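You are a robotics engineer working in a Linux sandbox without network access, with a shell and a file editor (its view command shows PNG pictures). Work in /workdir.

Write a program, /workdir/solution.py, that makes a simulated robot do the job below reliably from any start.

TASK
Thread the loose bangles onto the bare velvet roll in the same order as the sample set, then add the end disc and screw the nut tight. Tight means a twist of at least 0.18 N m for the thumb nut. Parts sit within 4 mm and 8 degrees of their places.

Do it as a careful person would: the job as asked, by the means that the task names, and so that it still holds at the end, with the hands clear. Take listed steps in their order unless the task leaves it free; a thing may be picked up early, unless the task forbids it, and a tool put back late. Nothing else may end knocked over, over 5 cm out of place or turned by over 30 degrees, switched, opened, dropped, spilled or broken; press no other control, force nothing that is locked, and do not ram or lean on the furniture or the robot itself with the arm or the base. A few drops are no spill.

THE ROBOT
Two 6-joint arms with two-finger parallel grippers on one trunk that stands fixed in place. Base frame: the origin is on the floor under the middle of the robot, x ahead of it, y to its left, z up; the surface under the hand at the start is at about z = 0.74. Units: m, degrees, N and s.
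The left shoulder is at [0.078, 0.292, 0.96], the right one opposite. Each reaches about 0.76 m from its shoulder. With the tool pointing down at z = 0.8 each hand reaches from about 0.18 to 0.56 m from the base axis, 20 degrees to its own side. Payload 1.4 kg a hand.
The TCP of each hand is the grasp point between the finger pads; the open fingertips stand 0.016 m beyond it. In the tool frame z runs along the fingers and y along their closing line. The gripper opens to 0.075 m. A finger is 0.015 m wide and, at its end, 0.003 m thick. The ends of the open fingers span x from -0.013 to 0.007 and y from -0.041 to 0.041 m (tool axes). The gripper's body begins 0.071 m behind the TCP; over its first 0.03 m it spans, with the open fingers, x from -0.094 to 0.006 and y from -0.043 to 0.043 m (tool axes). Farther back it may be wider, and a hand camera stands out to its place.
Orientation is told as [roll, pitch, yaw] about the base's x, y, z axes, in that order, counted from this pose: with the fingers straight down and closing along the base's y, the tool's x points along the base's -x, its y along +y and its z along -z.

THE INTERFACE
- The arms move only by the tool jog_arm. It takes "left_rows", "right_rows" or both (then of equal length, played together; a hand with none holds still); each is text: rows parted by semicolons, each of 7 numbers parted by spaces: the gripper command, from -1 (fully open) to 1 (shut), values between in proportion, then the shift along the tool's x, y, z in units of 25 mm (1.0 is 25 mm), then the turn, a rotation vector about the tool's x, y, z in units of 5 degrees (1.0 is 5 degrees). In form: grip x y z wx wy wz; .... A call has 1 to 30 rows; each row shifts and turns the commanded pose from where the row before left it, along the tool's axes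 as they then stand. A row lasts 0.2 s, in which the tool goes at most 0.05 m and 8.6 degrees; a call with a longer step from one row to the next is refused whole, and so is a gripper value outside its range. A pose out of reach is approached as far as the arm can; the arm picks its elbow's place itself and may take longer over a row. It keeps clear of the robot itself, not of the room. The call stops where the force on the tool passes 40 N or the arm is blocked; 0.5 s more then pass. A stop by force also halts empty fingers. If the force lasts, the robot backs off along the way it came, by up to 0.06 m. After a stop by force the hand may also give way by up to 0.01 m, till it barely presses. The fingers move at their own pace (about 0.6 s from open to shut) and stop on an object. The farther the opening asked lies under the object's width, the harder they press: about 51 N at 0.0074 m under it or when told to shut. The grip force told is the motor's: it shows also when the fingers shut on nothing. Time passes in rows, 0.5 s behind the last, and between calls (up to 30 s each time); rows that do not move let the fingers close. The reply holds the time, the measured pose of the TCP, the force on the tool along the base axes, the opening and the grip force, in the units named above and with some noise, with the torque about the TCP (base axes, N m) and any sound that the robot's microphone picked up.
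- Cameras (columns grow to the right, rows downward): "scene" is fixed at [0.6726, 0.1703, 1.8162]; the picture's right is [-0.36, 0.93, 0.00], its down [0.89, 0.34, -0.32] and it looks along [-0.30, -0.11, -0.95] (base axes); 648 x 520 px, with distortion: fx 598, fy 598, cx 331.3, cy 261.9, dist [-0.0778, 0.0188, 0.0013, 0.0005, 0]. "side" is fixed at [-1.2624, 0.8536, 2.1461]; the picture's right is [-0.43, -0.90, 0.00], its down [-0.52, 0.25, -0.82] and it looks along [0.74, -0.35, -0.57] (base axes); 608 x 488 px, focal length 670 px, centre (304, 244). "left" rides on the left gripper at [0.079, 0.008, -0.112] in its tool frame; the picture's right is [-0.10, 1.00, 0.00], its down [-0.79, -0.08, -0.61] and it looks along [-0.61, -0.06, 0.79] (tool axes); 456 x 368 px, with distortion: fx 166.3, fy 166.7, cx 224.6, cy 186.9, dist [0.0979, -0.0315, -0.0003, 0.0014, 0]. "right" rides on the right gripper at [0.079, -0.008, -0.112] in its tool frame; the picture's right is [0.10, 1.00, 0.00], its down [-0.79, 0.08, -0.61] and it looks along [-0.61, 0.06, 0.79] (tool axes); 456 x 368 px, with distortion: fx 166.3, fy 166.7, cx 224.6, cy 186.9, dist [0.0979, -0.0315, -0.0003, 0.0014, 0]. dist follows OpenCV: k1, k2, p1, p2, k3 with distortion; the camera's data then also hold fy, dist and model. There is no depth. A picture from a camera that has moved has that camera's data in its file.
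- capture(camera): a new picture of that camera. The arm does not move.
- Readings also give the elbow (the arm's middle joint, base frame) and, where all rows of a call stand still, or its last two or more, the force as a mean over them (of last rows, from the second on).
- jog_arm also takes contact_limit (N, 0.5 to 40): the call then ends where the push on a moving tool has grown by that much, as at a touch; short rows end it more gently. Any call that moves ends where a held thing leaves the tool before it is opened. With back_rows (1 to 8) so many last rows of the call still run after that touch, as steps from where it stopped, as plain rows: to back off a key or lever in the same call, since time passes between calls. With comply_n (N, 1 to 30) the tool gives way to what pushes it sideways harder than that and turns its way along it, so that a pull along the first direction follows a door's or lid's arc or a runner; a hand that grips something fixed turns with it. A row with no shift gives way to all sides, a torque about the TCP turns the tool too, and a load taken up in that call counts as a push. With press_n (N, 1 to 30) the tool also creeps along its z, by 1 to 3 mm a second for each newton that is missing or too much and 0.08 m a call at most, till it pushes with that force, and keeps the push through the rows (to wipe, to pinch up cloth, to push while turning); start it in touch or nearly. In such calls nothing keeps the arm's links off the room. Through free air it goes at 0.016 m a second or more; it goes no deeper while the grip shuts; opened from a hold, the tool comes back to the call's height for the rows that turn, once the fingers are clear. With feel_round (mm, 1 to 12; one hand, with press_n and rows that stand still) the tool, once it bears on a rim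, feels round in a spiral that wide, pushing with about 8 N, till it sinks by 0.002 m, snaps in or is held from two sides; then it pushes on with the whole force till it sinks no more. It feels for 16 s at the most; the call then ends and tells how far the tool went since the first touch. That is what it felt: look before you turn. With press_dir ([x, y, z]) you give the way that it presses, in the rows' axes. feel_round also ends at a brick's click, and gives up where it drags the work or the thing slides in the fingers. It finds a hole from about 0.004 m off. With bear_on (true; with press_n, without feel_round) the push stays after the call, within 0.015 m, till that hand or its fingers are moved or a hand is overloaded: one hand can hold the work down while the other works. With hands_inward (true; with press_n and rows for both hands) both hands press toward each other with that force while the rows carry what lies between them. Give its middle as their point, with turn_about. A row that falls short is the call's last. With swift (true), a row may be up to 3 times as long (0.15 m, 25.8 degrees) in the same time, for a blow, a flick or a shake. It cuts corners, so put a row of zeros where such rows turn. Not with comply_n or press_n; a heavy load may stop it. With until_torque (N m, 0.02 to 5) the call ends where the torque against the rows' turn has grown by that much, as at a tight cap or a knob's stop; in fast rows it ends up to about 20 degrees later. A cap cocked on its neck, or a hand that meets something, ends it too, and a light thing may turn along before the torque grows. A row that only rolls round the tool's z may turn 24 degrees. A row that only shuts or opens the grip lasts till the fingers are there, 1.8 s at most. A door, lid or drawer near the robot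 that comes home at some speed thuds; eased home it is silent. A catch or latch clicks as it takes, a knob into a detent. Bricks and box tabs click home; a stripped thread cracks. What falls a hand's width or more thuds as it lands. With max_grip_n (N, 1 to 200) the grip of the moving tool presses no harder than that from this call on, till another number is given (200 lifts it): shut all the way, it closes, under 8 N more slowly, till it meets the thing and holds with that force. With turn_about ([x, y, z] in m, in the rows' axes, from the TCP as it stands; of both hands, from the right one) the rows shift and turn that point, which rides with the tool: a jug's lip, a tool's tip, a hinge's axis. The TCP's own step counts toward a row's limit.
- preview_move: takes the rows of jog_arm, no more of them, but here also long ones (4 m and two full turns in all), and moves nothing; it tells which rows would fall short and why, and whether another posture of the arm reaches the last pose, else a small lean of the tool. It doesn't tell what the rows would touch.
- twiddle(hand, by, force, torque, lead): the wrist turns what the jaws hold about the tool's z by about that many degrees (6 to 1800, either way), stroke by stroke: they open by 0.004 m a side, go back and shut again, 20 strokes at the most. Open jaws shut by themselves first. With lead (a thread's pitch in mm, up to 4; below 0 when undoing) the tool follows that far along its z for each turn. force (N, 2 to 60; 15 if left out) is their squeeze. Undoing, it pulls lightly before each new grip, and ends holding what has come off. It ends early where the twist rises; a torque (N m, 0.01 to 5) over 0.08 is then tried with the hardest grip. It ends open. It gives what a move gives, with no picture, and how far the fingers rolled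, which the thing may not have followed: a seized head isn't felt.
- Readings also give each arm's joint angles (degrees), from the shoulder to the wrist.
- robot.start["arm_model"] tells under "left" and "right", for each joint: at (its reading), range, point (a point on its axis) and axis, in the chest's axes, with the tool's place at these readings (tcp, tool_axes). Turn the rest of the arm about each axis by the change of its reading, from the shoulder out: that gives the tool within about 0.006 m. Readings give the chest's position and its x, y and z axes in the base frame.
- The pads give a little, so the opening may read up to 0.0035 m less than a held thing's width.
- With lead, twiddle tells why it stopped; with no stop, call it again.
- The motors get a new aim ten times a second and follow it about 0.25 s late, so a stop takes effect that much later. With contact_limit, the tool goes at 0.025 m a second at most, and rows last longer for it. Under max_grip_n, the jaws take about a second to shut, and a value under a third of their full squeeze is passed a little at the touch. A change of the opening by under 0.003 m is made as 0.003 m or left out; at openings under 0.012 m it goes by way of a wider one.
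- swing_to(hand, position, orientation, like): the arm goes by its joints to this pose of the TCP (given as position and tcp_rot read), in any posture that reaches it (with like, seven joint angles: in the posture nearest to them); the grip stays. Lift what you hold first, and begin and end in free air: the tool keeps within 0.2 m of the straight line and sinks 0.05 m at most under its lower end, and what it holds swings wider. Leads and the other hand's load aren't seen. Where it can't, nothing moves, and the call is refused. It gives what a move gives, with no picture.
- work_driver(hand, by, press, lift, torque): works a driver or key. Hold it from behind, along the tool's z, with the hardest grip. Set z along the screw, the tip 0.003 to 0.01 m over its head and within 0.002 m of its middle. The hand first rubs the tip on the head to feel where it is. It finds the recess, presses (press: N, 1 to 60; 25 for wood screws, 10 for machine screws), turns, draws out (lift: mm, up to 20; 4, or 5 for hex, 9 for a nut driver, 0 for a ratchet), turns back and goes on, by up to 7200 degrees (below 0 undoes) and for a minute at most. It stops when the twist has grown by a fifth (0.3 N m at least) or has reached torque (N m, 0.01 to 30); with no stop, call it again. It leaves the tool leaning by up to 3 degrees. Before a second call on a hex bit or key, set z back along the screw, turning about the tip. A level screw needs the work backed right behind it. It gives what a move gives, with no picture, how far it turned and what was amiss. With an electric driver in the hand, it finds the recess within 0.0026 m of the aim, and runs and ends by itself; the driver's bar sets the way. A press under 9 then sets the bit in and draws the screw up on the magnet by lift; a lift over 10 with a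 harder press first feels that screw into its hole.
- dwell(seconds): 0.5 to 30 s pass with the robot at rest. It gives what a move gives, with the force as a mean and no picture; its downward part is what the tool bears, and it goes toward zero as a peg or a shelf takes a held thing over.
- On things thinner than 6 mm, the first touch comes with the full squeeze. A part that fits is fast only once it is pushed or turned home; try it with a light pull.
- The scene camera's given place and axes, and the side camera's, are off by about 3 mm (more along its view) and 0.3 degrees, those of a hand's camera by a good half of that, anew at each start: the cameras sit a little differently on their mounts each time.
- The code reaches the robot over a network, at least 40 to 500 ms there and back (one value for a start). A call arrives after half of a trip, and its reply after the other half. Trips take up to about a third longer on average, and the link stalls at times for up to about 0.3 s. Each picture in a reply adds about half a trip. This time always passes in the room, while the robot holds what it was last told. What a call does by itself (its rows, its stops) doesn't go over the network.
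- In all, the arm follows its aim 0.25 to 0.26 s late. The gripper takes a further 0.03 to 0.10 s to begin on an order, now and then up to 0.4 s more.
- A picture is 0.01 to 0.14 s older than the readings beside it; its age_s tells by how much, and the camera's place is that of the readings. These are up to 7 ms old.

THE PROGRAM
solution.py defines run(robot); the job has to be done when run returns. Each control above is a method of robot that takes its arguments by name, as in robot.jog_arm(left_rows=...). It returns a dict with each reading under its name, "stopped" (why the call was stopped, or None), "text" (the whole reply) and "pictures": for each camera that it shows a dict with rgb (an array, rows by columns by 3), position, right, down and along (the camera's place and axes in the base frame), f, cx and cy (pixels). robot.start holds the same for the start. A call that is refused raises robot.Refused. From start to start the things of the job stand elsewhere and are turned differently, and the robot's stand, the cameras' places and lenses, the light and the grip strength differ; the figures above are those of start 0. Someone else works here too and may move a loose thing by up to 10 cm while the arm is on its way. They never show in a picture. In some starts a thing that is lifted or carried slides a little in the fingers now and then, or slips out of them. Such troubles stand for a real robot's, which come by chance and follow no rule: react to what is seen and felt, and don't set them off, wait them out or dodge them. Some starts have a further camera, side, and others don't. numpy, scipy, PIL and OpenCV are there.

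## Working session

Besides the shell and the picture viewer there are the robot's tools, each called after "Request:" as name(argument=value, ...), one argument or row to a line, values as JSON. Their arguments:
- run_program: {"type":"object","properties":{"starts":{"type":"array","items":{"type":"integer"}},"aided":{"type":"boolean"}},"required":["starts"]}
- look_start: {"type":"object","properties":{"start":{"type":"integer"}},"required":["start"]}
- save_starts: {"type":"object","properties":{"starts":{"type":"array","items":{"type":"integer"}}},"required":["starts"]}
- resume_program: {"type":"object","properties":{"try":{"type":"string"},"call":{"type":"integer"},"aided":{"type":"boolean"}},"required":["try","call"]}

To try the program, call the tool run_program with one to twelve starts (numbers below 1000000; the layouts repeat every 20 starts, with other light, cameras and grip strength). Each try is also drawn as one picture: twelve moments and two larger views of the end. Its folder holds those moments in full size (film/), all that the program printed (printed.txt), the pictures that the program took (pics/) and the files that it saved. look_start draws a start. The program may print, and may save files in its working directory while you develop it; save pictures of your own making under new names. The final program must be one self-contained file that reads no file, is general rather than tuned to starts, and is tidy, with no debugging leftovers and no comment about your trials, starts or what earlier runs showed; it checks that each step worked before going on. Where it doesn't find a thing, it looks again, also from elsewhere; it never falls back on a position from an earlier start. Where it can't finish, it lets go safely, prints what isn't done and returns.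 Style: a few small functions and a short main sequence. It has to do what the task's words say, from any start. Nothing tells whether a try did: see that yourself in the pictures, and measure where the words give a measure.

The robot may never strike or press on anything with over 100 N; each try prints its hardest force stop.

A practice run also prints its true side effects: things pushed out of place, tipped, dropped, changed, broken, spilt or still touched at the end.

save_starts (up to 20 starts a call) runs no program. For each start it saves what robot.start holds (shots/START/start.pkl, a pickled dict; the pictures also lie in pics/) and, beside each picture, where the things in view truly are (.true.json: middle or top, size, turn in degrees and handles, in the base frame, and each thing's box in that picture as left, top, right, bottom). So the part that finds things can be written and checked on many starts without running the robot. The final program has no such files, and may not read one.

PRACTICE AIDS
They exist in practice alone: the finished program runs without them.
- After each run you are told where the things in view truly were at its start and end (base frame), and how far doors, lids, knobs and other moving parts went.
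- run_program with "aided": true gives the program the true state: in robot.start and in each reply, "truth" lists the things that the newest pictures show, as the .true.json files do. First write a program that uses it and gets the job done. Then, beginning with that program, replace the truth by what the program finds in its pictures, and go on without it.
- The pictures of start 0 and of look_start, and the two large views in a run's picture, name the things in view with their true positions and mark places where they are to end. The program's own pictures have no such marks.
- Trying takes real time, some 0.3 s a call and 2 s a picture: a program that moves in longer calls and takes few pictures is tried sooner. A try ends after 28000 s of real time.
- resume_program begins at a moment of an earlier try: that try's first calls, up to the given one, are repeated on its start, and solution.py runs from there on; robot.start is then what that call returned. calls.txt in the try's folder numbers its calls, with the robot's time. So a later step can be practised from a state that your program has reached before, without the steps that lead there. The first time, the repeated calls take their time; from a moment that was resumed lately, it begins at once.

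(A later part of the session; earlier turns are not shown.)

Request:
run_program(
  starts=[323,327,320,336,325,338,528,525,526,530,527,535],
  aided=true,
)

```text
start 323: the program ran to its end; ended at 1105 s after 494 calls; force stops 0; side effects: none; picture: runs/029_start323/film.png
truly, at the start (base frame, m): bare bangle roll middle [0.528, -0.065, 0.841], turned -89.0 degrees; gold chain bangle middle [0.377, -0.235, 0.756], turned 166.0 degrees; teal silk bangle middle [0.405, 0.323, 0.746], turned -72.0 degrees; pearl bangle middle [0.502, -0.365, 0.756], turned -89.0 degrees; blue silk bangle middle [0.359, -0.138, 0.757], turned -133.0 degrees; green silk bangle middle [0.501, -0.271, 0.756], turned -89.0 degrees; broad ruby bangle middle [0.587, 0.063, 0.763], turned 163.0 degrees; green silk bangle middle [0.393, 0.233, 0.756], turned -89.0 degrees; blue silk bangle middle [0.496, 0.05, 0.757], turned -3.0 degrees; pearl bangle middle [0.523, 0.164, 0.756], turned -52.0 degrees; teal silk bangle middle [0.349, -0.38, 0.755], turned 88.0 degrees; gold chain bangle middle [0.388, 0.057, 0.756], turned 98.0 degrees; end disc middle [0.576, 0.272, 0.756], turned -22.0 degrees; thumb nut middle [0.411, -0.025, 0.761], turned -116.0 degrees; bangle set board middle [0.498, -0.066, 0.745], turned -89.0 degrees; sample bangle set middle [0.6, -0.279, 0.847], turned -89.0 degrees
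truly, at the end (base frame, m): bare bangle roll middle [0.529, -0.06, 0.841], turned -98.0 degrees; gold chain bangle middle [0.379, -0.235, 0.756], turned 166.0 degrees; teal silk bangle middle [0.405, 0.323, 0.746], turned -72.0 degrees; pearl bangle middle [0.504, -0.365, 0.756], turned -89.0 degrees; blue silk bangle middle [0.36, -0.137, 0.757], turned -133.0 degrees; green silk bangle middle [0.502, -0.27, 0.756], turned -89.0 degrees; broad ruby bangle middle [0.588, 0.063, 0.763], turned 163.0 degrees; green silk bangle middle [0.395, 0.233, 0.756], turned -89.0 degrees; blue silk bangle middle [0.498, 0.051, 0.757], turned -3.0 degrees; pearl bangle middle [0.525, 0.164, 0.756], turned -52.0 degrees; teal silk bangle middle [0.348, -0.38, 0.755], turned 88.0 degrees; gold chain bangle middle [0.389, 0.057, 0.756], turned 98.0 degrees; end disc middle [0.529, -0.06, 0.918], turned -51.0 degrees; thumb nut middle [0.529, -0.06, 0.935], turned -99.0 degrees; bangle set board middle [0.499, -0.065, 0.745], turned -89.0 degrees; sample bangle set middle [0.601, -0.279, 0.847], turned -89.0 degrees

start 327: the program ran to its end; ended at 1101 s after 427 calls; force stops 0; side effects: set knob is still touched; picture: runs/029_start327/film.png
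truly, at the start (base frame, m): bare bangle roll middle [0.495, -0.164, 0.841], turned 151.0 degrees; gold chain bangle middle [0.345, -0.33, 0.756], turned -90.0 degrees; teal silk bangle middle [0.508, 0.268, 0.746], turned 118.0 degrees; pearl bangle middle [0.511, -0.525, 0.745], turned -94.0 degrees; blue silk bangle middle [0.308, -0.045, 0.757], turned -126.0 degrees; green silk bangle middle [0.439, -0.376, 0.756], turned -8.0 degrees; broad ruby bangle middle [0.563, -0.006, 0.763], turned 26.0 degrees; green silk bangle middle [0.409, 0.266, 0.745], turned 84.0 degrees; blue silk bangle middle [0.367, -0.244, 0.757], turned -177.0 degrees; pearl bangle middle [0.432, -0.009, 0.756], turned -27.0 degrees; teal silk bangle middle [0.326, -0.428, 0.757], turned 72.0 degrees; gold chain bangle middle [0.345, 0.08, 0.756], turned -90.0 degrees; end disc middle [0.545, 0.175, 0.756], turned -90.0 degrees; thumb nut middle [0.384, -0.145, 0.761], turned 15.0 degrees; bangle set board middle [0.445, -0.125, 0.745], turned -90.0 degrees; sample bangle set middle [0.544, -0.34, 0.847], turned -90.0 degrees
truly, at the end (base frame, m): bare bangle roll middle [0.494, -0.164, 0.841], turned 150.0 degrees; gold chain bangle middle [0.345, -0.33, 0.756], turned -90.0 degrees; teal silk bangle middle [0.508, 0.268, 0.746], turned 118.0 degrees; pearl bangle middle [0.511, -0.525, 0.745], turned -94.0 degrees; blue silk bangle middle [0.308, -0.045, 0.757], turned -126.0 degrees; green silk bangle middle [0.439, -0.376, 0.756], turned -8.0 degrees; broad ruby bangle middle [0.563, -0.006, 0.763], turned 26.0 degrees; green silk bangle middle [0.409, 0.266, 0.745], turned 84.0 degrees; blue silk bangle middle [0.367, -0.244, 0.757], turned -177.0 degrees; pearl bangle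 middle [0.432, -0.009, 0.756], turned -27.0 degrees; teal silk bangle middle [0.326, -0.428, 0.757], turned 72.0 degrees; gold chain bangle middle [0.345, 0.08, 0.756], turned -90.0 degrees; end disc middle [0.493, -0.163, 0.918], turned -135.0 degrees; thumb nut middle [0.494, -0.164, 0.938], turned 5.0 degrees; bangle set board middle [0.445, -0.125, 0.745], turned -90.0 degrees; sample bangle set middle [0.544, -0.34, 0.847], turned -90.0 degrees

start 320: the program ran to its end; ended at 1102 s after 558 calls; force stops 0; side effects: set knob is still touched; picture: runs/029_start320/film.png
truly, at the start (base frame, m): bare bangle roll middle [0.375, 0.025, 0.841], turned -90.0 degrees; gold chain bangle middle [0.238, -0.109, 0.756], turned -123.0 degrees; teal silk bangle middle [0.321, 0.429, 0.746], turned 128.0 degrees; pearl bangle middle [0.352, -0.334, 0.753], turned -178.0 degrees; blue silk bangle middle [0.268, 0.146, 0.757], turned -173.0 degrees; green silk bangle middle [0.345, -0.18, 0.756], turned -90.0 degrees; broad ruby bangle middle [0.498, 0.164, 0.762], turned 31.0 degrees; green silk bangle middle [0.245, 0.325, 0.756], turned -90.0 degrees; blue silk bangle middle [0.395, -0.076, 0.757], turned -2.0 degrees; pearl bangle middle [0.361, 0.165, 0.756], turned 161.0 degrees; teal silk bangle middle [0.245, -0.275, 0.757], turned -90.0 degrees; gold chain bangle middle [0.24, 0.245, 0.756], turned 98.0 degrees; end disc middle [0.424, 0.319, 0.756], turned 116.0 degrees; thumb nut middle [0.245, 0.025, 0.761], turned -90.0 degrees; sample bangle set middle [0.444, -0.19, 0.847], turned -90.0 degrees; bangle set board middle [0.345, 0.025, 0.745], turned -90.0 degrees
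truly, at the end (base frame, m): bare bangle roll middle [0.287, -0.072, 0.946], turned -20.0 degrees; gold chain bangle middle [0.237, -0.109, 0.756], turned -123.0 degrees; teal silk bangle middle [0.321, 0.429, 0.746], turned 128.0 degrees; pearl bangle middle [0.351, -0.335, 0.752], turned -178.0 degrees; blue silk bangle middle [0.267, 0.146, 0.757], turned -173.0 degrees; green silk bangle middle [0.344, -0.18, 0.756], turned -90.0 degrees; broad ruby bangle middle [0.499, 0.164, 0.761], turned 31.0 degrees; green silk bangle middle [0.244, 0.325, 0.756], turned -90.0 degrees; blue silk bangle middle [0.395, -0.077, 0.757], turned -2.0 degrees; pearl bangle middle [0.36, 0.165, 0.756], turned 161.0 degrees; teal silk bangle middle [0.244, -0.275, 0.757], turned -90.0 degrees; gold chain bangle middle [0.239, 0.245, 0.756], turned 98.0 degrees; end disc middle [0.286, -0.075, 1.023], turned 139.0 degrees; thumb nut middle [0.285, -0.074, 1.038], turned 18.0 degrees; sample bangle set middle [0.443, -0.19, 0.847], turned -90.0 degrees; bangle set board middle [0.344, 0.025, 0.745], turned -90.0 degrees

start 336: the program ran to its end; ended at 1101 s after 438 calls; force stops 0; side effects: set knob is still touched; picture: runs/029_start336/film.png
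truly, at the start (base frame, m): bare bangle roll middle [0.49, -0.037, 0.841], turned -150.0 degrees; gold chain bangle middle [0.345, -0.18, 0.756], turned -90.0 degrees; teal silk bangle middle [0.404, 0.424, 0.746], turned -72.0 degrees; pearl bangle middle [0.479, -0.326, 0.755], turned -44.0 degrees; blue silk bangle middle [0.471, 0.131, 0.757], turned -155.0 degrees; green silk bangle middle [0.445, -0.18, 0.756], turned -90.0 degrees; broad ruby bangle middle [0.607, 0.148, 0.759], turned 5.0 degrees; green silk bangle middle [0.323, 0.335, 0.756], turned 94.0 degrees; blue silk bangle middle [0.345, -0.085, 0.757], turned -90.0 degrees; pearl bangle middle [0.446, 0.27, 0.756], turned 0.0 degrees; teal silk bangle middle [0.324, -0.32, 0.757], turned 18.0 degrees; gold chain bangle middle [0.328, 0.191, 0.756], turned -139.0 degrees; end disc middle [0.535, 0.376, 0.755], turned -10.0 degrees; thumb nut middle [0.373, 0.044, 0.761], turned -149.0 degrees; bangle set board middle [0.445, 0.025, 0.745], turned -90.0 degrees; sample bangle set middle [0.544, -0.19, 0.847], turned -90.0 degrees
truly, at the end (base frame, m): bare bangle roll middle [0.484, -0.038, 0.841], turned -160.0 degrees; gold chain bangle middle [0.346, -0.18, 0.756], turned -90.0 degrees; teal silk bangle middle [0.404, 0.424, 0.746], turned -72.0 degrees; pearl bangle middle [0.48, -0.326, 0.754], turned -45.0 degrees; blue silk bangle middle [0.472, 0.131, 0.757], turned -155.0 degrees; green silk bangle middle [0.446, -0.18, 0.756], turned -90.0 degrees; broad ruby bangle middle [0.608, 0.148, 0.759], turned 5.0 degrees; green silk bangle middle [0.324, 0.335, 0.756], turned 94.0 degrees; blue silk bangle middle [0.346, -0.085, 0.757], turned -90.0 degrees; pearl bangle middle [0.447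, 0.27, 0.756], turned 0.0 degrees; teal silk bangle middle [0.324, -0.32, 0.757], turned 18.0 degrees; gold chain bangle middle [0.329, 0.191, 0.756], turned -139.0 degrees; end disc middle [0.484, -0.038, 0.918], turned -146.0 degrees; thumb nut middle [0.484, -0.038, 0.936], turned 111.0 degrees; sample bangle set middle [0.545, -0.19, 0.847], turned -90.0 degrees; bangle set board middle [0.446, 0.025, 0.745], turned -90.0 degrees

start 325: the program ran to its end; ended at 1102 s after 548 calls; force stops 0; side effects: none; picture: runs/029_start325/film.png
truly, at the start (base frame, m): bare bangle roll middle [0.369, -0.036, 0.841], turned 47.0 degrees; gold chain bangle middle [0.207, -0.211, 0.756], turned -1.0 degrees; teal silk bangle middle [0.249, 0.422, 0.746], turned 94.0 degrees; pearl bangle middle [0.336, -0.329, 0.756], turned -59.0 degrees; blue silk bangle middle [0.23, 0.127, 0.757], turned -90.0 degrees; green silk bangle middle [0.308, -0.21, 0.756], turned -180.0 degrees; broad ruby bangle middle [0.488, 0.113, 0.76], turned 174.0 degrees; green silk bangle middle [0.378, 0.294, 0.756], turned -110.0 degrees; blue silk bangle middle [0.231, -0.093, 0.757], turned -90.0 degrees; pearl bangle middle [0.315, 0.144, 0.756], turned -20.0 degrees; teal silk bangle middle [0.224, -0.309, 0.757], turned -24.0 degrees; gold chain bangle middle [0.216, 0.225, 0.756], turned -11.0 degrees; end disc middle [0.399, 0.421, 0.745], turned 175.0 degrees; thumb nut middle [0.231, 0.017, 0.761], turned -90.0 degrees; sample bangle set middle [0.431, -0.197, 0.847], turned -90.0 degrees; bangle set board middle [0.331, 0.017, 0.745], turned -90.0 degrees
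truly, at the end (base frame, m): bare bangle roll middle [0.41, 0.133, 0.792], turned 135.0 degrees; gold chain bangle middle [0.206, -0.211, 0.756], turned -1.0 degrees; teal silk bangle middle [0.249, 0.422, 0.746], turned 94.0 degrees; pearl bangle middle [0.335, -0.328, 0.756], turned -59.0 degrees; blue silk bangle middle [0.229, 0.127, 0.757], turned -90.0 degrees; green silk bangle middle [0.307, -0.21, 0.756], turned -180.0 degrees; broad ruby bangle middle [0.489, 0.113, 0.76], turned 174.0 degrees; green silk bangle middle [0.378, 0.294, 0.756], turned -110.0 degrees; blue silk bangle middle [0.23, -0.093, 0.757], turned -90.0 degrees; pearl bangle middle [0.314, 0.144, 0.756], turned -20.0 degrees; teal silk bangle middle [0.224, -0.309, 0.757], turned -24.0 degrees; gold chain bangle middle [0.215, 0.225, 0.756], turned -11.0 degrees; end disc middle [0.462, 0.188, 0.78], turned 109.0 degrees; thumb nut middle [0.472, 0.199, 0.777], turned -54.0 degrees; bangle set board middle [0.33, 0.017, 0.745], turned -90.0 degrees; sample bangle set middle [0.43, -0.197, 0.847], turned -90.0 degrees

start 338: the program ran to its end; ended at 1105 s after 524 calls; force stops 0; side effects: none; picture: runs/029_start338/film.png
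truly, at the start (base frame, m): bare bangle roll middle [0.433, 0.083, 0.841], turned -89.0 degrees; gold chain bangle middle [0.277, -0.129, 0.756], turned -76.0 degrees; teal silk bangle middle [0.456, 0.346, 0.757], turned 152.0 degrees; pearl bangle middle [0.435, -0.291, 0.75], turned -53.0 degrees; blue silk bangle middle [0.302, 0.191, 0.757], turned -89.0 degrees; green silk bangle middle [0.407, -0.122, 0.756], turned -89.0 degrees; broad ruby bangle middle [0.558, 0.075, 0.761], turned -168.0 degrees; green silk bangle middle [0.491, 0.459, 0.75], turned 118.0 degrees; blue silk bangle middle [0.342, -0.029, 0.757], turned 95.0 degrees; pearl bangle middle [0.44, 0.209, 0.756], turned -161.0 degrees; teal silk bangle middle [0.303, -0.272, 0.756], turned -13.0 degrees; gold chain bangle middle [0.345, 0.282, 0.756], turned -162.0 degrees; end disc middle [0.396, 0.47, 0.745], turned 6.0 degrees; thumb nut middle [0.317, 0.115, 0.761], turned -135.0 degrees; sample bangle set middle [0.506, -0.13, 0.847], turned -89.0 degrees; bangle set board middle [0.403, 0.083, 0.745], turned -89.0 degrees
truly, at the end (base frame, m): bare bangle roll middle [0.435, 0.089, 0.841], turned -92.0 degrees; gold chain bangle middle [0.277, -0.129, 0.756], turned -76.0 degrees; teal silk bangle middle [0.456, 0.346, 0.757], turned 152.0 degrees; pearl bangle middle [0.435, -0.291, 0.75], turned -54.0 degrees; blue silk bangle middle [0.302, 0.192, 0.757], turned -89.0 degrees; green silk bangle middle [0.407, -0.122, 0.756], turned -89.0 degrees; broad ruby bangle middle [0.56, 0.076, 0.761], turned -168.0 degrees; green silk bangle middle [0.491, 0.46, 0.75], turned 118.0 degrees; blue silk bangle middle [0.343, -0.029, 0.757], turned 95.0 degrees; pearl bangle middle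 [0.441, 0.21, 0.756], turned -161.0 degrees; teal silk bangle middle [0.304, -0.272, 0.755], turned -13.0 degrees; gold chain bangle middle [0.346, 0.282, 0.756], turned -162.0 degrees; end disc middle [0.435, 0.089, 0.918], turned -55.0 degrees; thumb nut middle [0.435, 0.089, 0.934], turned -51.0 degrees; sample bangle set middle [0.506, -0.13, 0.847], turned -89.0 degrees; bangle set board middle [0.404, 0.083, 0.745], turned -89.0 degrees

start 528: the program ran to its end; ended at 2262 s after 846 calls; force stops 0; side effects: none; picture: runs/029_start528/film.png
truly, at the start (base frame, m): bare bangle roll middle [0.386, 0.129, 0.841], turned 5.0 degrees; gold chain bangle middle [0.332, -0.051, 0.756], turned -174.0 degrees; teal silk bangle middle [0.43, 0.475, 0.746], turned 151.0 degrees; pearl bangle middle [0.433, -0.256, 0.756], turned -99.0 degrees; blue silk bangle middle [0.251, 0.191, 0.757], turned -40.0 degrees; green silk bangle middle [0.307, -0.175, 0.756], turned -12.0 degrees; broad ruby bangle middle [0.504, 0.229, 0.76], turned -112.0 degrees; green silk bangle middle [0.237, 0.469, 0.745], turned 93.0 degrees; blue silk bangle middle [0.224, 0.005, 0.757], turned 76.0 degrees; pearl bangle middle [0.399, 0.244, 0.756], turned -173.0 degrees; teal silk bangle middle [0.218, -0.223, 0.757], turned -168.0 degrees; gold chain bangle middle [0.281, 0.317, 0.756], turned -85.0 degrees; end disc middle [0.412, 0.347, 0.756], turned 49.0 degrees; thumb nut middle [0.241, 0.117, 0.761], turned 10.0 degrees; sample bangle set middle [0.444, -0.14, 0.847], turned -90.0 degrees; bangle set board middle [0.345, 0.075, 0.745], turned -90.0 degrees
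truly, at the end (base frame, m): bare bangle roll middle [0.352, 0.156, 0.841], turned 6.0 degrees; gold chain bangle middle [0.352, 0.156, 0.778], turned -154.0 degrees; teal silk bangle middle [0.351, 0.156, 0.789], turned 104.0 degrees; pearl bangle middle [0.353, 0.157, 0.898], turned -18.0 degrees; blue silk bangle middle [0.352, 0.156, 0.866], turned 40.0 degrees; green silk bangle middle [0.352, 0.156, 0.855], turned 13.0 degrees; broad ruby bangle middle [0.352, 0.156, 0.838], turned -120.0 degrees; green silk bangle middle [0.352, 0.156, 0.821], turned 93.0 degrees; blue silk bangle middle [0.352, 0.156, 0.81], turned 92.0 degrees; pearl bangle middle [0.352, 0.157, 0.799], turned 121.0 degrees; teal silk bangle middle [0.218, -0.223, 0.757], turned -168.0 degrees; gold chain bangle middle [0.281, 0.317, 0.756], turned -85.0 degrees; end disc middle [0.412, 0.347, 0.756], turned 49.0 degrees; thumb nut middle [0.241, 0.117, 0.761], turned 10.0 degrees

start 525: the program ran to its end; ended at 1359 s after 568 calls; force stops 0; side effects: none; picture: runs/029_start525/film.png
truly, at the start (base frame, m): bare bangle roll middle [0.369, -0.036, 0.841], turned 47.0 degrees; gold chain bangle middle [0.207, -0.211, 0.756], turned -1.0 degrees; teal silk bangle middle [0.249, 0.422, 0.746], turned 94.0 degrees; pearl bangle middle [0.336, -0.329, 0.756], turned -59.0 degrees; blue silk bangle middle [0.23, 0.127, 0.757], turned -90.0 degrees; green silk bangle middle [0.308, -0.21, 0.756], turned -180.0 degrees; broad ruby bangle middle [0.488, 0.113, 0.76], turned 174.0 degrees; green silk bangle middle [0.378, 0.294, 0.756], turned -110.0 degrees; blue silk bangle middle [0.231, -0.093, 0.757], turned -90.0 degrees; pearl bangle middle [0.315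, 0.144, 0.756], turned -20.0 degrees; teal silk bangle middle [0.224, -0.309, 0.757], turned -24.0 degrees; gold chain bangle middle [0.216, 0.225, 0.756], turned -11.0 degrees; end disc middle [0.399, 0.421, 0.745], turned 175.0 degrees; thumb nut middle [0.231, 0.017, 0.761], turned -90.0 degrees; sample bangle set middle [0.431, -0.197, 0.847], turned -90.0 degrees; bangle set board middle [0.331, 0.017, 0.745], turned -90.0 degrees
truly, at the end (base frame, m): bare bangle roll middle [0.361, -0.08, 0.841], turned 53.0 degrees; gold chain bangle middle [0.207, -0.211, 0.756], turned -1.0 degrees; teal silk bangle middle [0.255, 0.427, 0.746], turned 92.0 degrees; pearl bangle middle [0.361, -0.08, 0.79], turned -20.0 degrees; blue silk bangle middle [0.23, 0.127, 0.757], turned -90.0 degrees; green silk bangle middle [0.308, -0.21, 0.756], turned -180.0 degrees; broad ruby bangle middle [0.489, 0.113, 0.76], turned 174.0 degrees; green silk bangle middle [0.378, 0.294, 0.756], turned -110.0 degrees; blue silk bangle middle [0.231, -0.093, 0.757], turned -90.0 degrees; pearl bangle middle [0.364, -0.07, 0.898], turned 3.0 degrees; teal silk bangle middle [0.361, -0.081, 0.779], turned -62.0 degrees; gold chain bangle middle [0.384, 0.19, 0.756], turned 63.0 degrees; end disc middle [0.399, 0.421, 0.745], turned 175.0 degrees; thumb nut middle [0.231, 0.017, 0.761], turned -90.0 degrees

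start 526: the program ran to its end; ended at 1778 s after 728 calls; force stops 0; side effects: none; picture: runs/029_start526/film.png
truly, at the start (base frame, m): bare bangle roll middle [0.381, -0.059, 0.841], turned -135.0 degrees; gold chain bangle middle [0.263, -0.206, 0.756], turned -91.0 degrees; teal silk bangle middle [0.365, 0.368, 0.746], turned -130.0 degrees; pearl bangle middle [0.386, -0.386, 0.751], turned -121.0 degrees; blue silk bangle middle [0.219, 0.052, 0.757], turned 163.0 degrees; green silk bangle middle [0.343, -0.219, 0.756], turned -89.0 degrees; broad ruby bangle middle [0.498, 0.152, 0.76], turned 44.0 degrees; green silk bangle middle [0.323, 0.261, 0.756], turned -135.0 degrees; blue silk bangle middle [0.205, -0.079, 0.757], turned -81.0 degrees; pearl bangle middle [0.326, 0.127, 0.756], turned 159.0 degrees; teal silk bangle middle [0.244, -0.315, 0.757], turned -89.0 degrees; gold chain bangle middle [0.236, 0.19, 0.756], turned -89.0 degrees; end disc middle [0.438, 0.278, 0.756], turned 12.0 degrees; thumb nut middle [0.24, -0.015, 0.761], turned -89.0 degrees; sample bangle set middle [0.442, -0.227, 0.847], turned -89.0 degrees; bangle set board middle [0.34, -0.014, 0.745], turned -89.0 degrees
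truly, at the end (base frame, m): bare bangle roll middle [0.365, -0.062, 0.841], turned -48.0 degrees; gold chain bangle middle [0.366, -0.061, 0.778], turned 10.0 degrees; teal silk bangle middle [0.364, -0.061, 0.789], turned -158.0 degrees; pearl bangle middle [0.364, -0.062, 0.8], turned -57.0 degrees; blue silk bangle middle [0.366, -0.062, 0.811], turned -176.0 degrees; green silk bangle middle [0.343, -0.219, 0.756], turned -89.0 degrees; broad ruby bangle middle [0.413, 0.031, 0.763], turned 12.0 degrees; green silk bangle middle [0.365, -0.062, 0.822], turned -148.0 degrees; blue silk bangle middle [0.205, -0.079, 0.757], turned -81.0 degrees; pearl bangle middle [0.344, 0.051, 0.756], turned 153.0 degrees; teal silk bangle middle [0.244, -0.315, 0.757], turned -89.0 degrees; gold chain bangle middle [0.237, 0.19, 0.756], turned -89.0 degrees; end disc middle [0.439, 0.278, 0.756], turned 12.0 degrees; thumb nut middle [0.24, -0.015, 0.761], turned -89.0 degrees; sample bangle set middle [0.442, -0.227, 0.847], turned -89.0 degrees

start 530: the program ran to its end; ended at 2759 s after 994 calls; force stops 0; side effects: none; picture: runs/029_start530/film.png
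truly, at the start (base frame, m): bare bangle roll middle [0.525, -0.075, 0.841], turned -90.0 degrees; gold chain bangle middle [0.372, -0.293, 0.756], turned 170.0 degrees; teal silk bangle middle [0.55, 0.322, 0.746], turned 7.0 degrees; pearl bangle middle [0.561, -0.414, 0.756], turned 168.0 degrees; blue silk bangle middle [0.354, -0.016, 0.757], turned 91.0 degrees; green silk bangle middle [0.481, -0.282, 0.756], turned -67.0 degrees; broad ruby bangle middle [0.638, -0.048, 0.763], turned -40.0 degrees; green silk bangle middle [0.406, 0.235, 0.756], turned 8.0 degrees; blue silk bangle middle [0.395, -0.185, 0.757], turned -90.0 degrees; pearl bangle middle [0.502, 0.099, 0.756], turned -54.0 degrees; teal silk bangle middle [0.377, -0.428, 0.756], turned -87.0 degrees; gold chain bangle middle [0.352, 0.144, 0.756], turned 167.0 degrees; end disc middle [0.596, 0.2, 0.756], turned 82.0 degrees; thumb nut middle [0.419, -0.078, 0.761], turned -36.0 degrees; bangle set board middle [0.495, -0.075, 0.745], turned -90.0 degrees; sample bangle set middle [0.594, -0.29, 0.847], turned -90.0 degrees
truly, at the end (base frame, m): bare bangle roll middle [0.483, -0.091, 0.841], turned -85.0 degrees; gold chain bangle middle [0.372, -0.293, 0.756], turned 170.0 degrees; teal silk bangle middle [0.483, -0.091, 0.779], turned -80.0 degrees; pearl bangle middle [0.483, -0.091, 0.802], turned -158.0 degrees; blue silk bangle middle [0.482, -0.092, 0.813], turned 73.0 degrees; green silk bangle middle [0.482, -0.091, 0.824], turned -37.0 degrees; broad ruby bangle middle [0.482, -0.091, 0.841], turned -68.0 degrees; green silk bangle middle [0.483, -0.091, 0.858], turned -110.0 degrees; blue silk bangle middle [0.492, -0.087, 0.901], turned -81.0 degrees; pearl bangle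 middle [0.502, 0.099, 0.756], turned -54.0 degrees; teal silk bangle middle [0.482, -0.092, 0.792], turned -50.0 degrees; gold chain bangle middle [0.423, 0.059, 0.756], turned 163.0 degrees; end disc middle [0.596, 0.2, 0.756], turned 82.0 degrees; thumb nut middle [0.405, -0.079, 0.761], turned -54.0 degrees

start 527: the program ran to its end; ended at 2802 s after 1008 calls; force stops 0; side effects: none; picture: runs/029_start527/film.png
truly, at the start (base frame, m): bare bangle roll middle [0.495, -0.164, 0.841], turned 151.0 degrees; gold chain bangle middle [0.345, -0.33, 0.756], turned -90.0 degrees; teal silk bangle middle [0.508, 0.268, 0.746], turned 118.0 degrees; pearl bangle middle [0.511, -0.525, 0.745], turned -94.0 degrees; blue silk bangle middle [0.308, -0.045, 0.757], turned -126.0 degrees; green silk bangle middle [0.439, -0.376, 0.756], turned -8.0 degrees; broad ruby bangle middle [0.563, -0.006, 0.763], turned 26.0 degrees; green silk bangle middle [0.409, 0.266, 0.745], turned 84.0 degrees; blue silk bangle middle [0.367, -0.244, 0.757], turned -177.0 degrees; pearl bangle middle [0.432, -0.009, 0.756], turned -27.0 degrees; teal silk bangle middle [0.326, -0.428, 0.757], turned 72.0 degrees; gold chain bangle middle [0.345, 0.08, 0.756], turned -90.0 degrees; end disc middle [0.545, 0.175, 0.756], turned -90.0 degrees; thumb nut middle [0.384, -0.145, 0.761], turned 15.0 degrees; sample bangle set middle [0.544, -0.34, 0.847], turned -90.0 degrees; bangle set board middle [0.445, -0.125, 0.745], turned -90.0 degrees
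truly, at the end (base frame, m): bare bangle roll middle [0.376, -0.199, 0.847], turned 132.0 degrees; gold chain bangle middle [0.345, -0.33, 0.756], turned -90.0 degrees; teal silk bangle middle [0.508, 0.268, 0.746], turned 118.0 degrees; pearl bangle middle [0.484, -0.043, 0.756], turned -44.0 degrees; blue silk bangle middle [0.374, -0.202, 0.807], turned -153.0 degrees; green silk bangle middle [0.435, -0.374, 0.756], turned -7.0 degrees; broad ruby bangle middle [0.374, -0.202, 0.826], turned -87.0 degrees; green silk bangle middle [0.357, -0.001, 0.756], turned -60.0 degrees; blue silk bangle middle [0.338, -0.259, 0.757], turned -166.0 degrees; pearl bangle middle [0.526, -0.242, 0.756], turned 5.0 degrees; teal silk bangle middle [0.372, -0.204, 0.795], turned 99.0 degrees; gold chain bangle middle [0.373, -0.206, 0.784], turned -143.0 degrees; end disc middle [0.545, 0.175, 0.756], turned -90.0 degrees; thumb nut middle [0.374, -0.138, 0.761], turned -12.0 degrees

start 535: the program ran to its end; ended at 2805 s after 1101 calls; force stops 1, the hardest at 42 N; side effects: none; picture: runs/029_start535/film.png
truly, at the start (base frame, m): bare bangle roll middle [0.362, -0.08, 0.841], turned 96.0 degrees; gold chain bangle middle [0.387, -0.231, 0.756], turned 17.0 degrees; teal silk bangle middle [0.348, 0.163, 0.757], turned -176.0 degrees; pearl bangle middle [0.358, -0.471, 0.756], turned 29.0 degrees; blue silk bangle middle [0.227, -0.059, 0.757], turned 15.0 degrees; green silk bangle middle [0.345, -0.33, 0.756], turned -90.0 degrees; broad ruby bangle middle [0.476, -0.033, 0.763], turned -176.0 degrees; green silk bangle middle [0.247, 0.274, 0.745], turned -52.0 degrees; blue silk bangle middle [0.26, -0.222, 0.757], turned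 -81.0 degrees; pearl bangle middle [0.477, 0.181, 0.756], turned 125.0 degrees; teal silk bangle middle [0.209, -0.484, 0.753], turned 127.0 degrees; gold chain bangle middle [0.245, 0.08, 0.756], turned -90.0 degrees; end disc middle [0.368, 0.277, 0.745], turned -104.0 degrees; thumb nut middle [0.271, -0.154, 0.761], turned -21.0 degrees; sample bangle set middle [0.444, -0.34, 0.847], turned -90.0 degrees; bangle set board middle [0.345, -0.125, 0.745], turned -90.0 degrees
truly, at the end (base frame, m): bare bangle roll middle [0.373, -0.088, 0.841], turned 91.0 degrees; gold chain bangle middle [0.354, 0.047, 0.756], turned 26.0 degrees; teal silk bangle middle [0.374, -0.089, 0.779], turned 160.0 degrees; pearl bangle middle [0.373, -0.088, 0.799], turned 154.0 degrees; blue silk bangle middle [0.374, -0.088, 0.866], turned 4.0 degrees; green silk bangle middle [0.374, -0.087, 0.821], turned -49.0 degrees; broad ruby bangle middle [0.374, -0.088, 0.838], turned 149.0 degrees; green silk bangle middle [0.374, -0.088, 0.855], turned -36.0 degrees; blue silk bangle middle [0.374, -0.088, 0.81], turned -111.0 degrees; pearl bangle middle [0.373, -0.088, 0.79], turned 141.0 degrees; teal silk bangle middle [0.209, -0.484, 0.753], turned 127.0 degrees; gold chain bangle middle [0.245, 0.08, 0.756], turned -90.0 degrees; end disc middle [0.368, 0.277, 0.745], turned -104.0 degrees; thumb nut middle [0.271, -0.154, 0.761], turned -21.0 degrees; sample bangle set middle [0.444, -0.34, 0.847], turned -90.0 degrees
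```

```bash
cd /workdir; for s in 338 320; do echo "## $s"; awk '/===== nut/{f=1} f' runs/029_start$s/out.txt | grep -v -e ' track ' -e 'grip miss' -e 'left the tool' -e '^  ' -e '^$' | cut -c1-175 | head -44; done
```

```text
## 338
[82|29|236] ===== nut
[87|30|254] inspect left nut [0.306 0.117 0.762] tilt 0 nut q0.78 d (+0.0 +0.4 +0.5) tilt 0 T(-10.7 +2.3 +0.6) tilt 0 
[98|34|268] held nut q0.73 in(-3.4 +0.3 +11.0) L28.5/-0 g27.4 T(-9.9 -0.7 +0.9) tilt 1
[101|35|277]   low (-3.9 -4.1 +77.6) TRUE(-6.8 -4.2 +79.0) 0/0 own-3.9 q0.78/0.78/0.00 q0.74 in(-3.6 +0.4 +11.4) L28.6/0 g27.4 
[104|36|282]   low (-0.4 -0.3 +38.6) TRUE(-2.2 -0.1 +40.0) 1/0 own-0.4 q0.76/0.76/0.00 q0.68 in(-3.2 +0.4 +10.9) L28.5/0 g27.4 m2(-0.3 -0.5 -1.8)
[111|37|295]   low (+0.0 +2.3 +35.1) TRUE(-1.5 +2.6 +37.0) 1/0 own+0.0 q0.75/0.75/0.00 q0.67 in(-3.1 +0.4 +10.7) L28.5/0 g27.4 m6(+0.2 +1.6 +1.9)
[115|38|302]   low (+0.2 -0.1 +34.0) TRUE(-2.2 -0.1 +36.0) 1/0 own+0.2 q0.77/0.77/0.00 q0.69 in(-3.4 +0.4 +11.1) L28.5/-0 g27.4 m3(+0.1 +0.0 +1.2)
[117|39|304] sunk nut 7.0 TRUE(+0.0 +0.0 +189.0) 0/0 g27.4
[124|40|327] cap nut q0.72/0.72 (+2.2 -1.0 +189.3) tilt 0 ([0.432, 0.084, 0.94], 0)
[124|40|327] check nut q0.72 vote +0.00 caught z190 tilt 26 q0.59 [(189, 0)]
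[124|40|327] strokes 14.477 left 10 -0.0
[141|41|364] stroke q0.68/0.72 h190 T(-6.9 +0.8 -4.6) nut z0.940 -117 roll [0.432, 0.084]  -89/0 tw   0   4   4   3   1   4   0   0   1   2 | miss 8.5/21.5 f 1 -0 0 
[153|41|383] dry tw   0   0   2   1   2   3   1   3  -1   1 | miss 3.5/7.0 f 1 -1 0 
[170|42|409] stroke q0.65/0.66 h189 T(-7.3 +2.8 -4.6) nut z0.940 -117 roll [0.432, 0.084]  -89/0 tw  -1   6   7   6   6   4   6   7   6   5 | miss 2.2/3.0 f 1 -1 10 rise 0.00
[187|43|433] stroke q0.68/0.76 h189 T(-6.2 +2.9 -4.0) nut z0.940  131 roll [0.432, 0.084]  -89/0 tw   0   5   6   5   7   8   6   5   6   5 | miss 2.2/3.1 f 0 -1 8 rise 0.00
[204|44|457] stroke q0.69/0.73 h190 T(-6.6 +3.3 -4.8) nut z0.940   23 roll [0.432, 0.084]  -89/0 tw  -1   5   8  -1   8   3   6   7   6   4 | miss 2.5/3.5 f -0 -1 9 rise 0.00
[222|45|484] stroke q0.69/0.74 h189 T(-5.3 +3.8 -3.8) nut z0.939  -82 roll [0.432, 0.084]  -89/0 tw   3   4   1   0   2   5   6   6   7   7 | miss 2.6/4.3 f 1 -1 10 rise 0.04
[239|46|508] stroke q0.68/0.73 h189 T(-5.4 +4.2 -3.9) nut z0.939  166 roll [0.432, 0.084]  -89/0 tw  -1   7   2   4   6   6   6   5   5   5 | miss 2.4/3.3 f -0 -1 10 rise 0.02
[256|47|533] stroke q0.69/0.74 h188 T(-6.2 +4.6 -3.9) nut z0.939  166 roll [0.433, 0.084]  -89/0 tw   4   5   9   2   4   7   1   8   4   4 | miss 1.5/2.2 f 0 -2 10 rise 0.05
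[273|48|557] stroke q0.69/0.71 h188 T(-6.7 +3.8 -2.7) nut z0.938  -51 roll [0.433, 0.085]  -89/0 tw   2   7   7   7   5  -1   6   6   6   5 | miss 2.0/2.5 f 0 -2 10 rise 0.05
[291|49|583] stroke q0.68/0.74 h188 T(-6.7 +4.2 -3.1) nut z0.938 -162 roll [0.433, 0.085]  -89/0 tw   0   7   5   4   3   4   7   3   2   2 | miss 1.4/2.1 f 0 -2 11 rise 0.02
[309|50|610] stroke q0.70/0.67 h188 T(-6.1 +3.8 -2.5) nut z0.937   96 roll [0.433, 0.085]  -89/0 tw   7   4   5   6   8   5   6   5   8   3 | miss 1.9/2.2 f -0 -2 9 rise 0.05
[326|51|634] stroke q0.70/0.70 h188 T(-5.9 +4.0 -1.2) nut z0.937  -17 roll [0.433, 0.085]  -90/0 tw  -2   6   5   3   2   6   4   9   7   5 | miss 1.4/1.9 f -0 -2 10 rise 0.04
[343|52|659] stroke q0.71/0.71 h188 T(-5.6 +3.6 -1.8) nut z0.937 -125 roll [0.433, 0.086]  -90/0 tw  -2   6   5   1   6   5   5   6   6   4 | miss 1.8/2.5 f -1 -2 10 rise 0.02
[361|53|685] stroke q0.69/0.70 h187 T(-6.0 +4.5 -1.2) nut z0.936  128 roll [0.433, 0.086]  -90/0 tw   3   3   8   4   4   6   7   7  11   1 | miss 1.2/1.8 f -0 -2 10 rise 0.05
[378|54|709] stroke q0.69/0.71 h188 T(-5.9 +4.5 -1.3) nut z0.936  128 roll [0.434, 0.086]  -90/0 tw  -2   2   7   8   4   8   2   4   4   6 | miss 2.1/2.8 f -0 -2 9 rise 0.04
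[395|55|733] stroke q0.70/0.70 h188 T(-6.6 +3.6 +0.3) nut z0.935  -84 roll [0.434, 0.087]  -91/0 tw   7   7   7   2   3   4   4   3   9   3 | miss 0.8/1.2 f -0 -2 8 rise 0.09
[413|56|760] stroke q0.72/0.58 h187 T(-6.6 +4.3 -0.1) nut z0.935  166 roll [0.434, 0.087]  -91/0 tw   0   6   5   5   2   6   8   5   4   0 | miss 1.3/2.1 f -1 -1 9 rise 0.04
[430|57|785] stroke q0.69/0.65 h186 T(-5.5 +4.0 +0.7) nut z0.935   61 roll [0.434, 0.088]  -91/0 tw   6   3   5   6   7   5   6   6   4   4 | miss 1.8/2.8 f -1 -2 9 rise 0.06
[434|58|793] the nut sits aslant; trying again
[441|59|818] cap nut q0.80/0.45 (+2.7 -0.5 +194.8) tilt 0 ([0.435, 0.089, 0.934], 0)
[441|59|818] check nut q0.80 vote +0.00 caught z185 tilt 26 q0.61 [(183, 0)]
[448|62|832] the nut part is not where it was; trying again
[453|63|842] cap nut q0.74/0.47 (+2.5 -0.5 +194.9) tilt 0 ([0.435, 0.089, 0.934], 0)
[453|63|842] check nut q0.74 vote +0.00 caught z185 tilt 26 q0.63 [(183, 0)]
[456|64|852] the nut part is not where it was; trying again
[461|65|861] cap nut q0.73/0.53 (+2.4 -0.5 +182.6) tilt 1 ([0.435, 0.089, 0.934], 0)
[461|65|861] check nut q0.73 vote +0.00 caught z186 tilt 25 q0.50 [(183, 0)]
[463|66|863] cap nut q0.71/0.45 (+2.2 -0.5 +182.9) tilt 0 ([0.435, 0.089, 0.934], 0)
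[463|66|863] check nut q0.71 vote +0.00 caught z186 tilt 26 q0.49 [(183, 0)]
[465|67|864] cap nut q0.69/0.39 (+1.6 -0.0 +194.8) tilt 0 ([0.435, 0.089, 0.934], 0)
[465|67|864] check nut q0.69 vote +0.00 caught z186 tilt 26 q0.45 [(183, 0)]
[470|68|892] inspect left teal [0.444 0.348 0.755] tilt 0 teal q0.77 d (-0.5 +0.5 +0.3) tilt 1 T(-11.7 +2.3 -2.2) tilt 0 
[473|69|910] inspect left gold [0.333 0.284 0.756] tilt 0 gold q0.70 d (+1.7 +0.8 +0.2) tilt 1 T(-13.4 +2.3 -0.3) tilt 0 
## 320
[86|29|267] ===== nut
[91|30|286] inspect left nut [0.247 0.021 0.761] tilt 0 nut q0.69 d (+0.4 -2.4 -2.1) tilt 0 T(+2.3 -4.3 +0.5) tilt 0 
[102|34|309] held nut q0.69 in(-1.8 +1.5 +11.4) L16.6/-0 g27.3 T(+3.1 -6.7 -1.0) tilt 1
[105|35|317]   low (-1.3 -7.2 +78.5) TRUE(-4.7 -8.2 +80.0) 1/0 own-1.3 q0.68/0.68/0.00 q0.73 in(-2.3 +1.3 +11.8) L16.7/-0 g27.3 
[108|36|323]   low (-1.8 +2.1 +41.0) TRUE(-4.1 +1.7 +42.0) 1/0 own-1.8 q0.67/0.67/0.00 q0.73 in(-1.5 +1.3 +11.2) L16.7/-0 g27.3 m2(-0.8 -0.0 +0.1)
[110|37|326]   low (+0.2 +0.4 +33.5) TRUE(-2.8 +0.2 +35.0) 1/0 own+0.2 q0.65/0.65/0.00 q0.74 in(-1.8 +1.4 +11.4) L16.7/-0 g27.3 m1(-0.3 +0.2 +0.6)
[112|38|328] sunk nut 6.7 TRUE(+0.0 +0.0 +189.0) 0/0 g26.9
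[116|39|338] cap nut q0.65/0.45 (+2.0 +0.8 +181.1) tilt 0 ([0.374, 0.026, 0.94], 0)
[116|39|338] check nut q0.65 vote +0.00 caught z190 tilt 26 q0.52 [(189, 0)]
[118|40|340] cap nut q0.66/0.46 (+2.4 +0.8 +188.3) tilt 0 ([0.374, 0.026, 0.94], 0)
[118|40|340] check nut q0.66 vote +0.00 caught z189 tilt 26 q0.59 [(189, 0)]
[123|41|363] the nut part is not where it was; trying again
[130|42|386] cap nut q0.62/0.56 (+1.7 +0.8 +189.4) tilt 0 ([0.374, 0.026, 0.94], 0)
[130|42|386] check nut q0.62 vote +0.00 caught z191 tilt 26 q0.58 [(189, 0)]
[130|42|386] strokes 13.408 right 10 8.0
[147|43|425] stroke q0.63/0.64 h184 T(+3.2 -1.6 -2.5) nut z0.940  -61 roll [0.374, 0.026]  -90/0 tw  -1   1   1   3   1   1   5   0   3   1 | miss 5.6/6.5 f -1 -0 -0 
[159|43|444] dry tw   1  -4   4   7   1   5   1   3   4   2 | miss 2.8/3.9 f -0 0 0 
[174|44|467] stroke q0.66/0.73 h183 T(+2.6 -1.7 -0.7) nut z0.940  -61 roll [0.374, 0.026]  -90/0 tw   3   5   6   4   5   7   5   3   8   5 | miss 5.1/6.9 f -0 -1 9 rise 0.00
[191|45|492] stroke q0.67/0.75 h183 T(+2.0 -1.9 -1.0) nut z0.940 -169 roll [0.374, 0.026]  -90/0 tw   1   3   4   3   7   5   3   6   5   6 | miss 4.4/6.1 f 1 -0 9 rise 0.00
[208|46|518] stroke q0.66/0.76 h183 T(+1.4 -1.6 -1.4) nut z0.940 -169 roll [0.373, 0.026]  -91/0 tw   2   4   7   8   8   5   9   8   6   4 | miss 5.1/7.2 f 1 0 9 rise 0.00
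[225|47|543] stroke q0.65/0.76 h183 T(-0.4 -2.3 -1.6) nut z0.940   78 roll [0.37, 0.025]  -93/0 tw   1   3   5   5   4   5   4   6   5   3 | miss 2.9/3.4 f 1 -0 8 rise 0.01
[242|48|569] stroke q0.65/0.75 h183 T(+0.6 -0.8 -1.7) nut z0.939  -32 roll [0.368, 0.025]  -95/0 tw   1   2   5   5   8   3   4   5   4   7 | miss 2.8/3.4 f 0 -1 7 rise 0.03
[261|49|599] stroke q0.64/0.73 h183 T(+1.8 -1.7 -0.5) nut z0.939 -140 roll [0.367, 0.025]  -96/0 tw   2   7   5   4   5   7   7   7   6   2 | miss 2.9/4.0 f 1 -1 8 rise 0.04
[278|50|624] stroke q0.61/0.72 h183 T(+0.2 -2.7 +0.2) nut z0.938  105 roll [0.365, 0.024]  -99/0 tw   2   6   5   4   3   4   3   7   1   2 | miss 2.0/2.5 f 1 -0 9 rise 0.03
[295|51|649] stroke q0.62/0.67 h183 T(+1.6 -2.0 -0.4) nut z0.938   -6 roll [0.364, 0.024]  -99/0 tw   1   4   3   5   9   4   5   9   8   5 | miss 1.3/1.8 f 1 -1 8 rise 0.04
[312|52|675] stroke q0.64/0.73 h183 T(+1.7 -2.5 -0.9) nut z0.938 -109 roll [0.363, 0.024] -100/0 tw   4   6   5   7   3   3   5   6  10   6 | miss 2.5/2.9 f 1 -1 7 rise 0.05
[329|53|700] stroke q0.64/0.73 h183 T(+1.5 -3.0 +0.1) nut z0.937  138 roll [0.362, 0.024] -101/0 tw   1   7   6   7   2   4   1   6   4   4 | miss 2.3/2.9 f 1 -0 8 rise 0.02
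[346|54|726] stroke q0.63/0.70 h183 T(+1.1 -3.1 -0.1) nut z0.937   29 roll [0.36, 0.024] -103/0 tw   3   3   6   9   6   2   5   7   3   4 | miss 1.1/1.7 f 0 -1 7 rise 0.04
[363|55|752] stroke q0.65/0.68 h183 T(+2.4 -1.9 -0.2) nut z0.936  168 roll [0.359, 0.023] -104/0 tw   2   7   4   5   7   3   6   4   5  10 | miss 2.3/2.8 f 1 -1 7 rise 0.06
[380|56|777] stroke q0.66/0.65 h183 T(+1.4 -3.0 -0.4) nut z0.936  168 roll [0.358, 0.023] -105/0 tw   1   5   5   3   3   5   4   6   7   2 | miss 1.8/2.2 f 0 -1 7 rise 0.02
[397|57|803] stroke q0.66/0.67 h183 T(+0.8 -2.1 -0.3) nut z0.936   60 roll [0.356, 0.023] -106/0 tw   4   5   7   5   6   2   4   5   8   9 | miss 2.2/2.8 f 1 -1 8 rise 0.05
[414|58|829] stroke q0.61/0.64 h182 T(+2.1 -2.1 +0.4) nut z0.935 -162 roll [0.353, 0.021] -110/0 tw   5   5   6   5   7   6   7   3   6   5 | miss 2.2/2.6 f 1 -1 8 rise 0.03
[431|59|854] stroke q0.65/0.65 h183 T(+2.0 -2.0 +0.1) nut z0.935   89 roll [0.35, 0.02] -113/0 tw   3   5   7   4   6   5   8   3   5   5 | miss 2.1/2.5 f 1 -1 8 rise 0.03
[448|60|880] stroke q0.65/0.64 h183 T(-0.3 -2.5 +0.0) nut z0.935   89 roll [0.347, 0.02] -115/0 tw   2   6   3   5   3   4   6   5   9   5 | miss 2.0/2.7 f 1 -1 7 rise 0.03
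[465|61|906] stroke q0.66/0.68 h183 T(-0.6 -2.7 +1.0) nut z0.934  -18 roll [0.344, 0.02] -118/0 tw   2   8   6   9   4   9   2   6   5   6 | miss 1.8/2.2 f 1 -0 7 rise 0.04
[482|62|931] stroke q0.66/0.66 h183 T(+2.1 -2.3 +0.4) nut z0.934  117 roll [0.34, 0.019] -120/0 tw   5   5   3   2   5   6   7   8   5   3 | miss 1.8/2.8 f 1 -1 8 rise 0.03
[499|63|957] stroke q0.68/0.64 h183 T(+0.1 -2.5 +0.5) nut z0.934  117 roll [0.338, 0.019] -122/0 tw   1   5   6   4   6   4  13  19  25  20 | miss 1.8/2.4 f 1 -1 7 rise 0.20
[509|64|989] cap nut q0.69/0.49 (+1.8 +0.8 +193.7) tilt 0 ([0.338, 0.019, 0.933], 0)
[509|64|989] check nut q0.69 vote +0.00 caught z185 tilt 25 q0.57 [(182, 0)]
[526|69|1034]   low (+11.5 +1.6 +13.4) TRUE(+2.0 -7.0 +18.0) 2/3 own+11.5 q0.73/0.73/0.00 q0.50 in(-2.5 +1.3 +24.5) L16.4/-0 g26.9 
[529|70|1039]   low (+18.1 +1.6 +7.4) TRUE(+9.4 -0.2 +3.0) 3/2 own+18.1 q0.61/0.61/0.00 q0.59 in(-7.1 +1.2 +33.6) L16.4/-0 g26.9 m2(-1.2 -0.5 -9.4)
[536|71|1054]   low (+16.7 +1.0 +9.7) TRUE(+16.5 +1.7 +4.0) 2/2 own+16.7 q0.45/0.45/0.00 q0.59 in(-7.7 +0.5 +34.9) L16.0/-0 g26.9 m6(+0.5 -0.4 -7.9)
[543|72|1069] held nut q0.50 in(-8.5 +1.0 +36.4) L16.0/-0 g26.9 T(+7.9 -0.8 -3.3) tilt 2
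[543|72|1069]   low (+11.6 +3.5 +15.4) TRUE(-2.7 +0.7 +21.0) 2/2 own+11.6 q0.40/0.40/0.00 q0.50 in(-8.5 +1.0 +36.4) L16.0/-0 g26.9 m6(+0.1 +0.3 -8.2)
```

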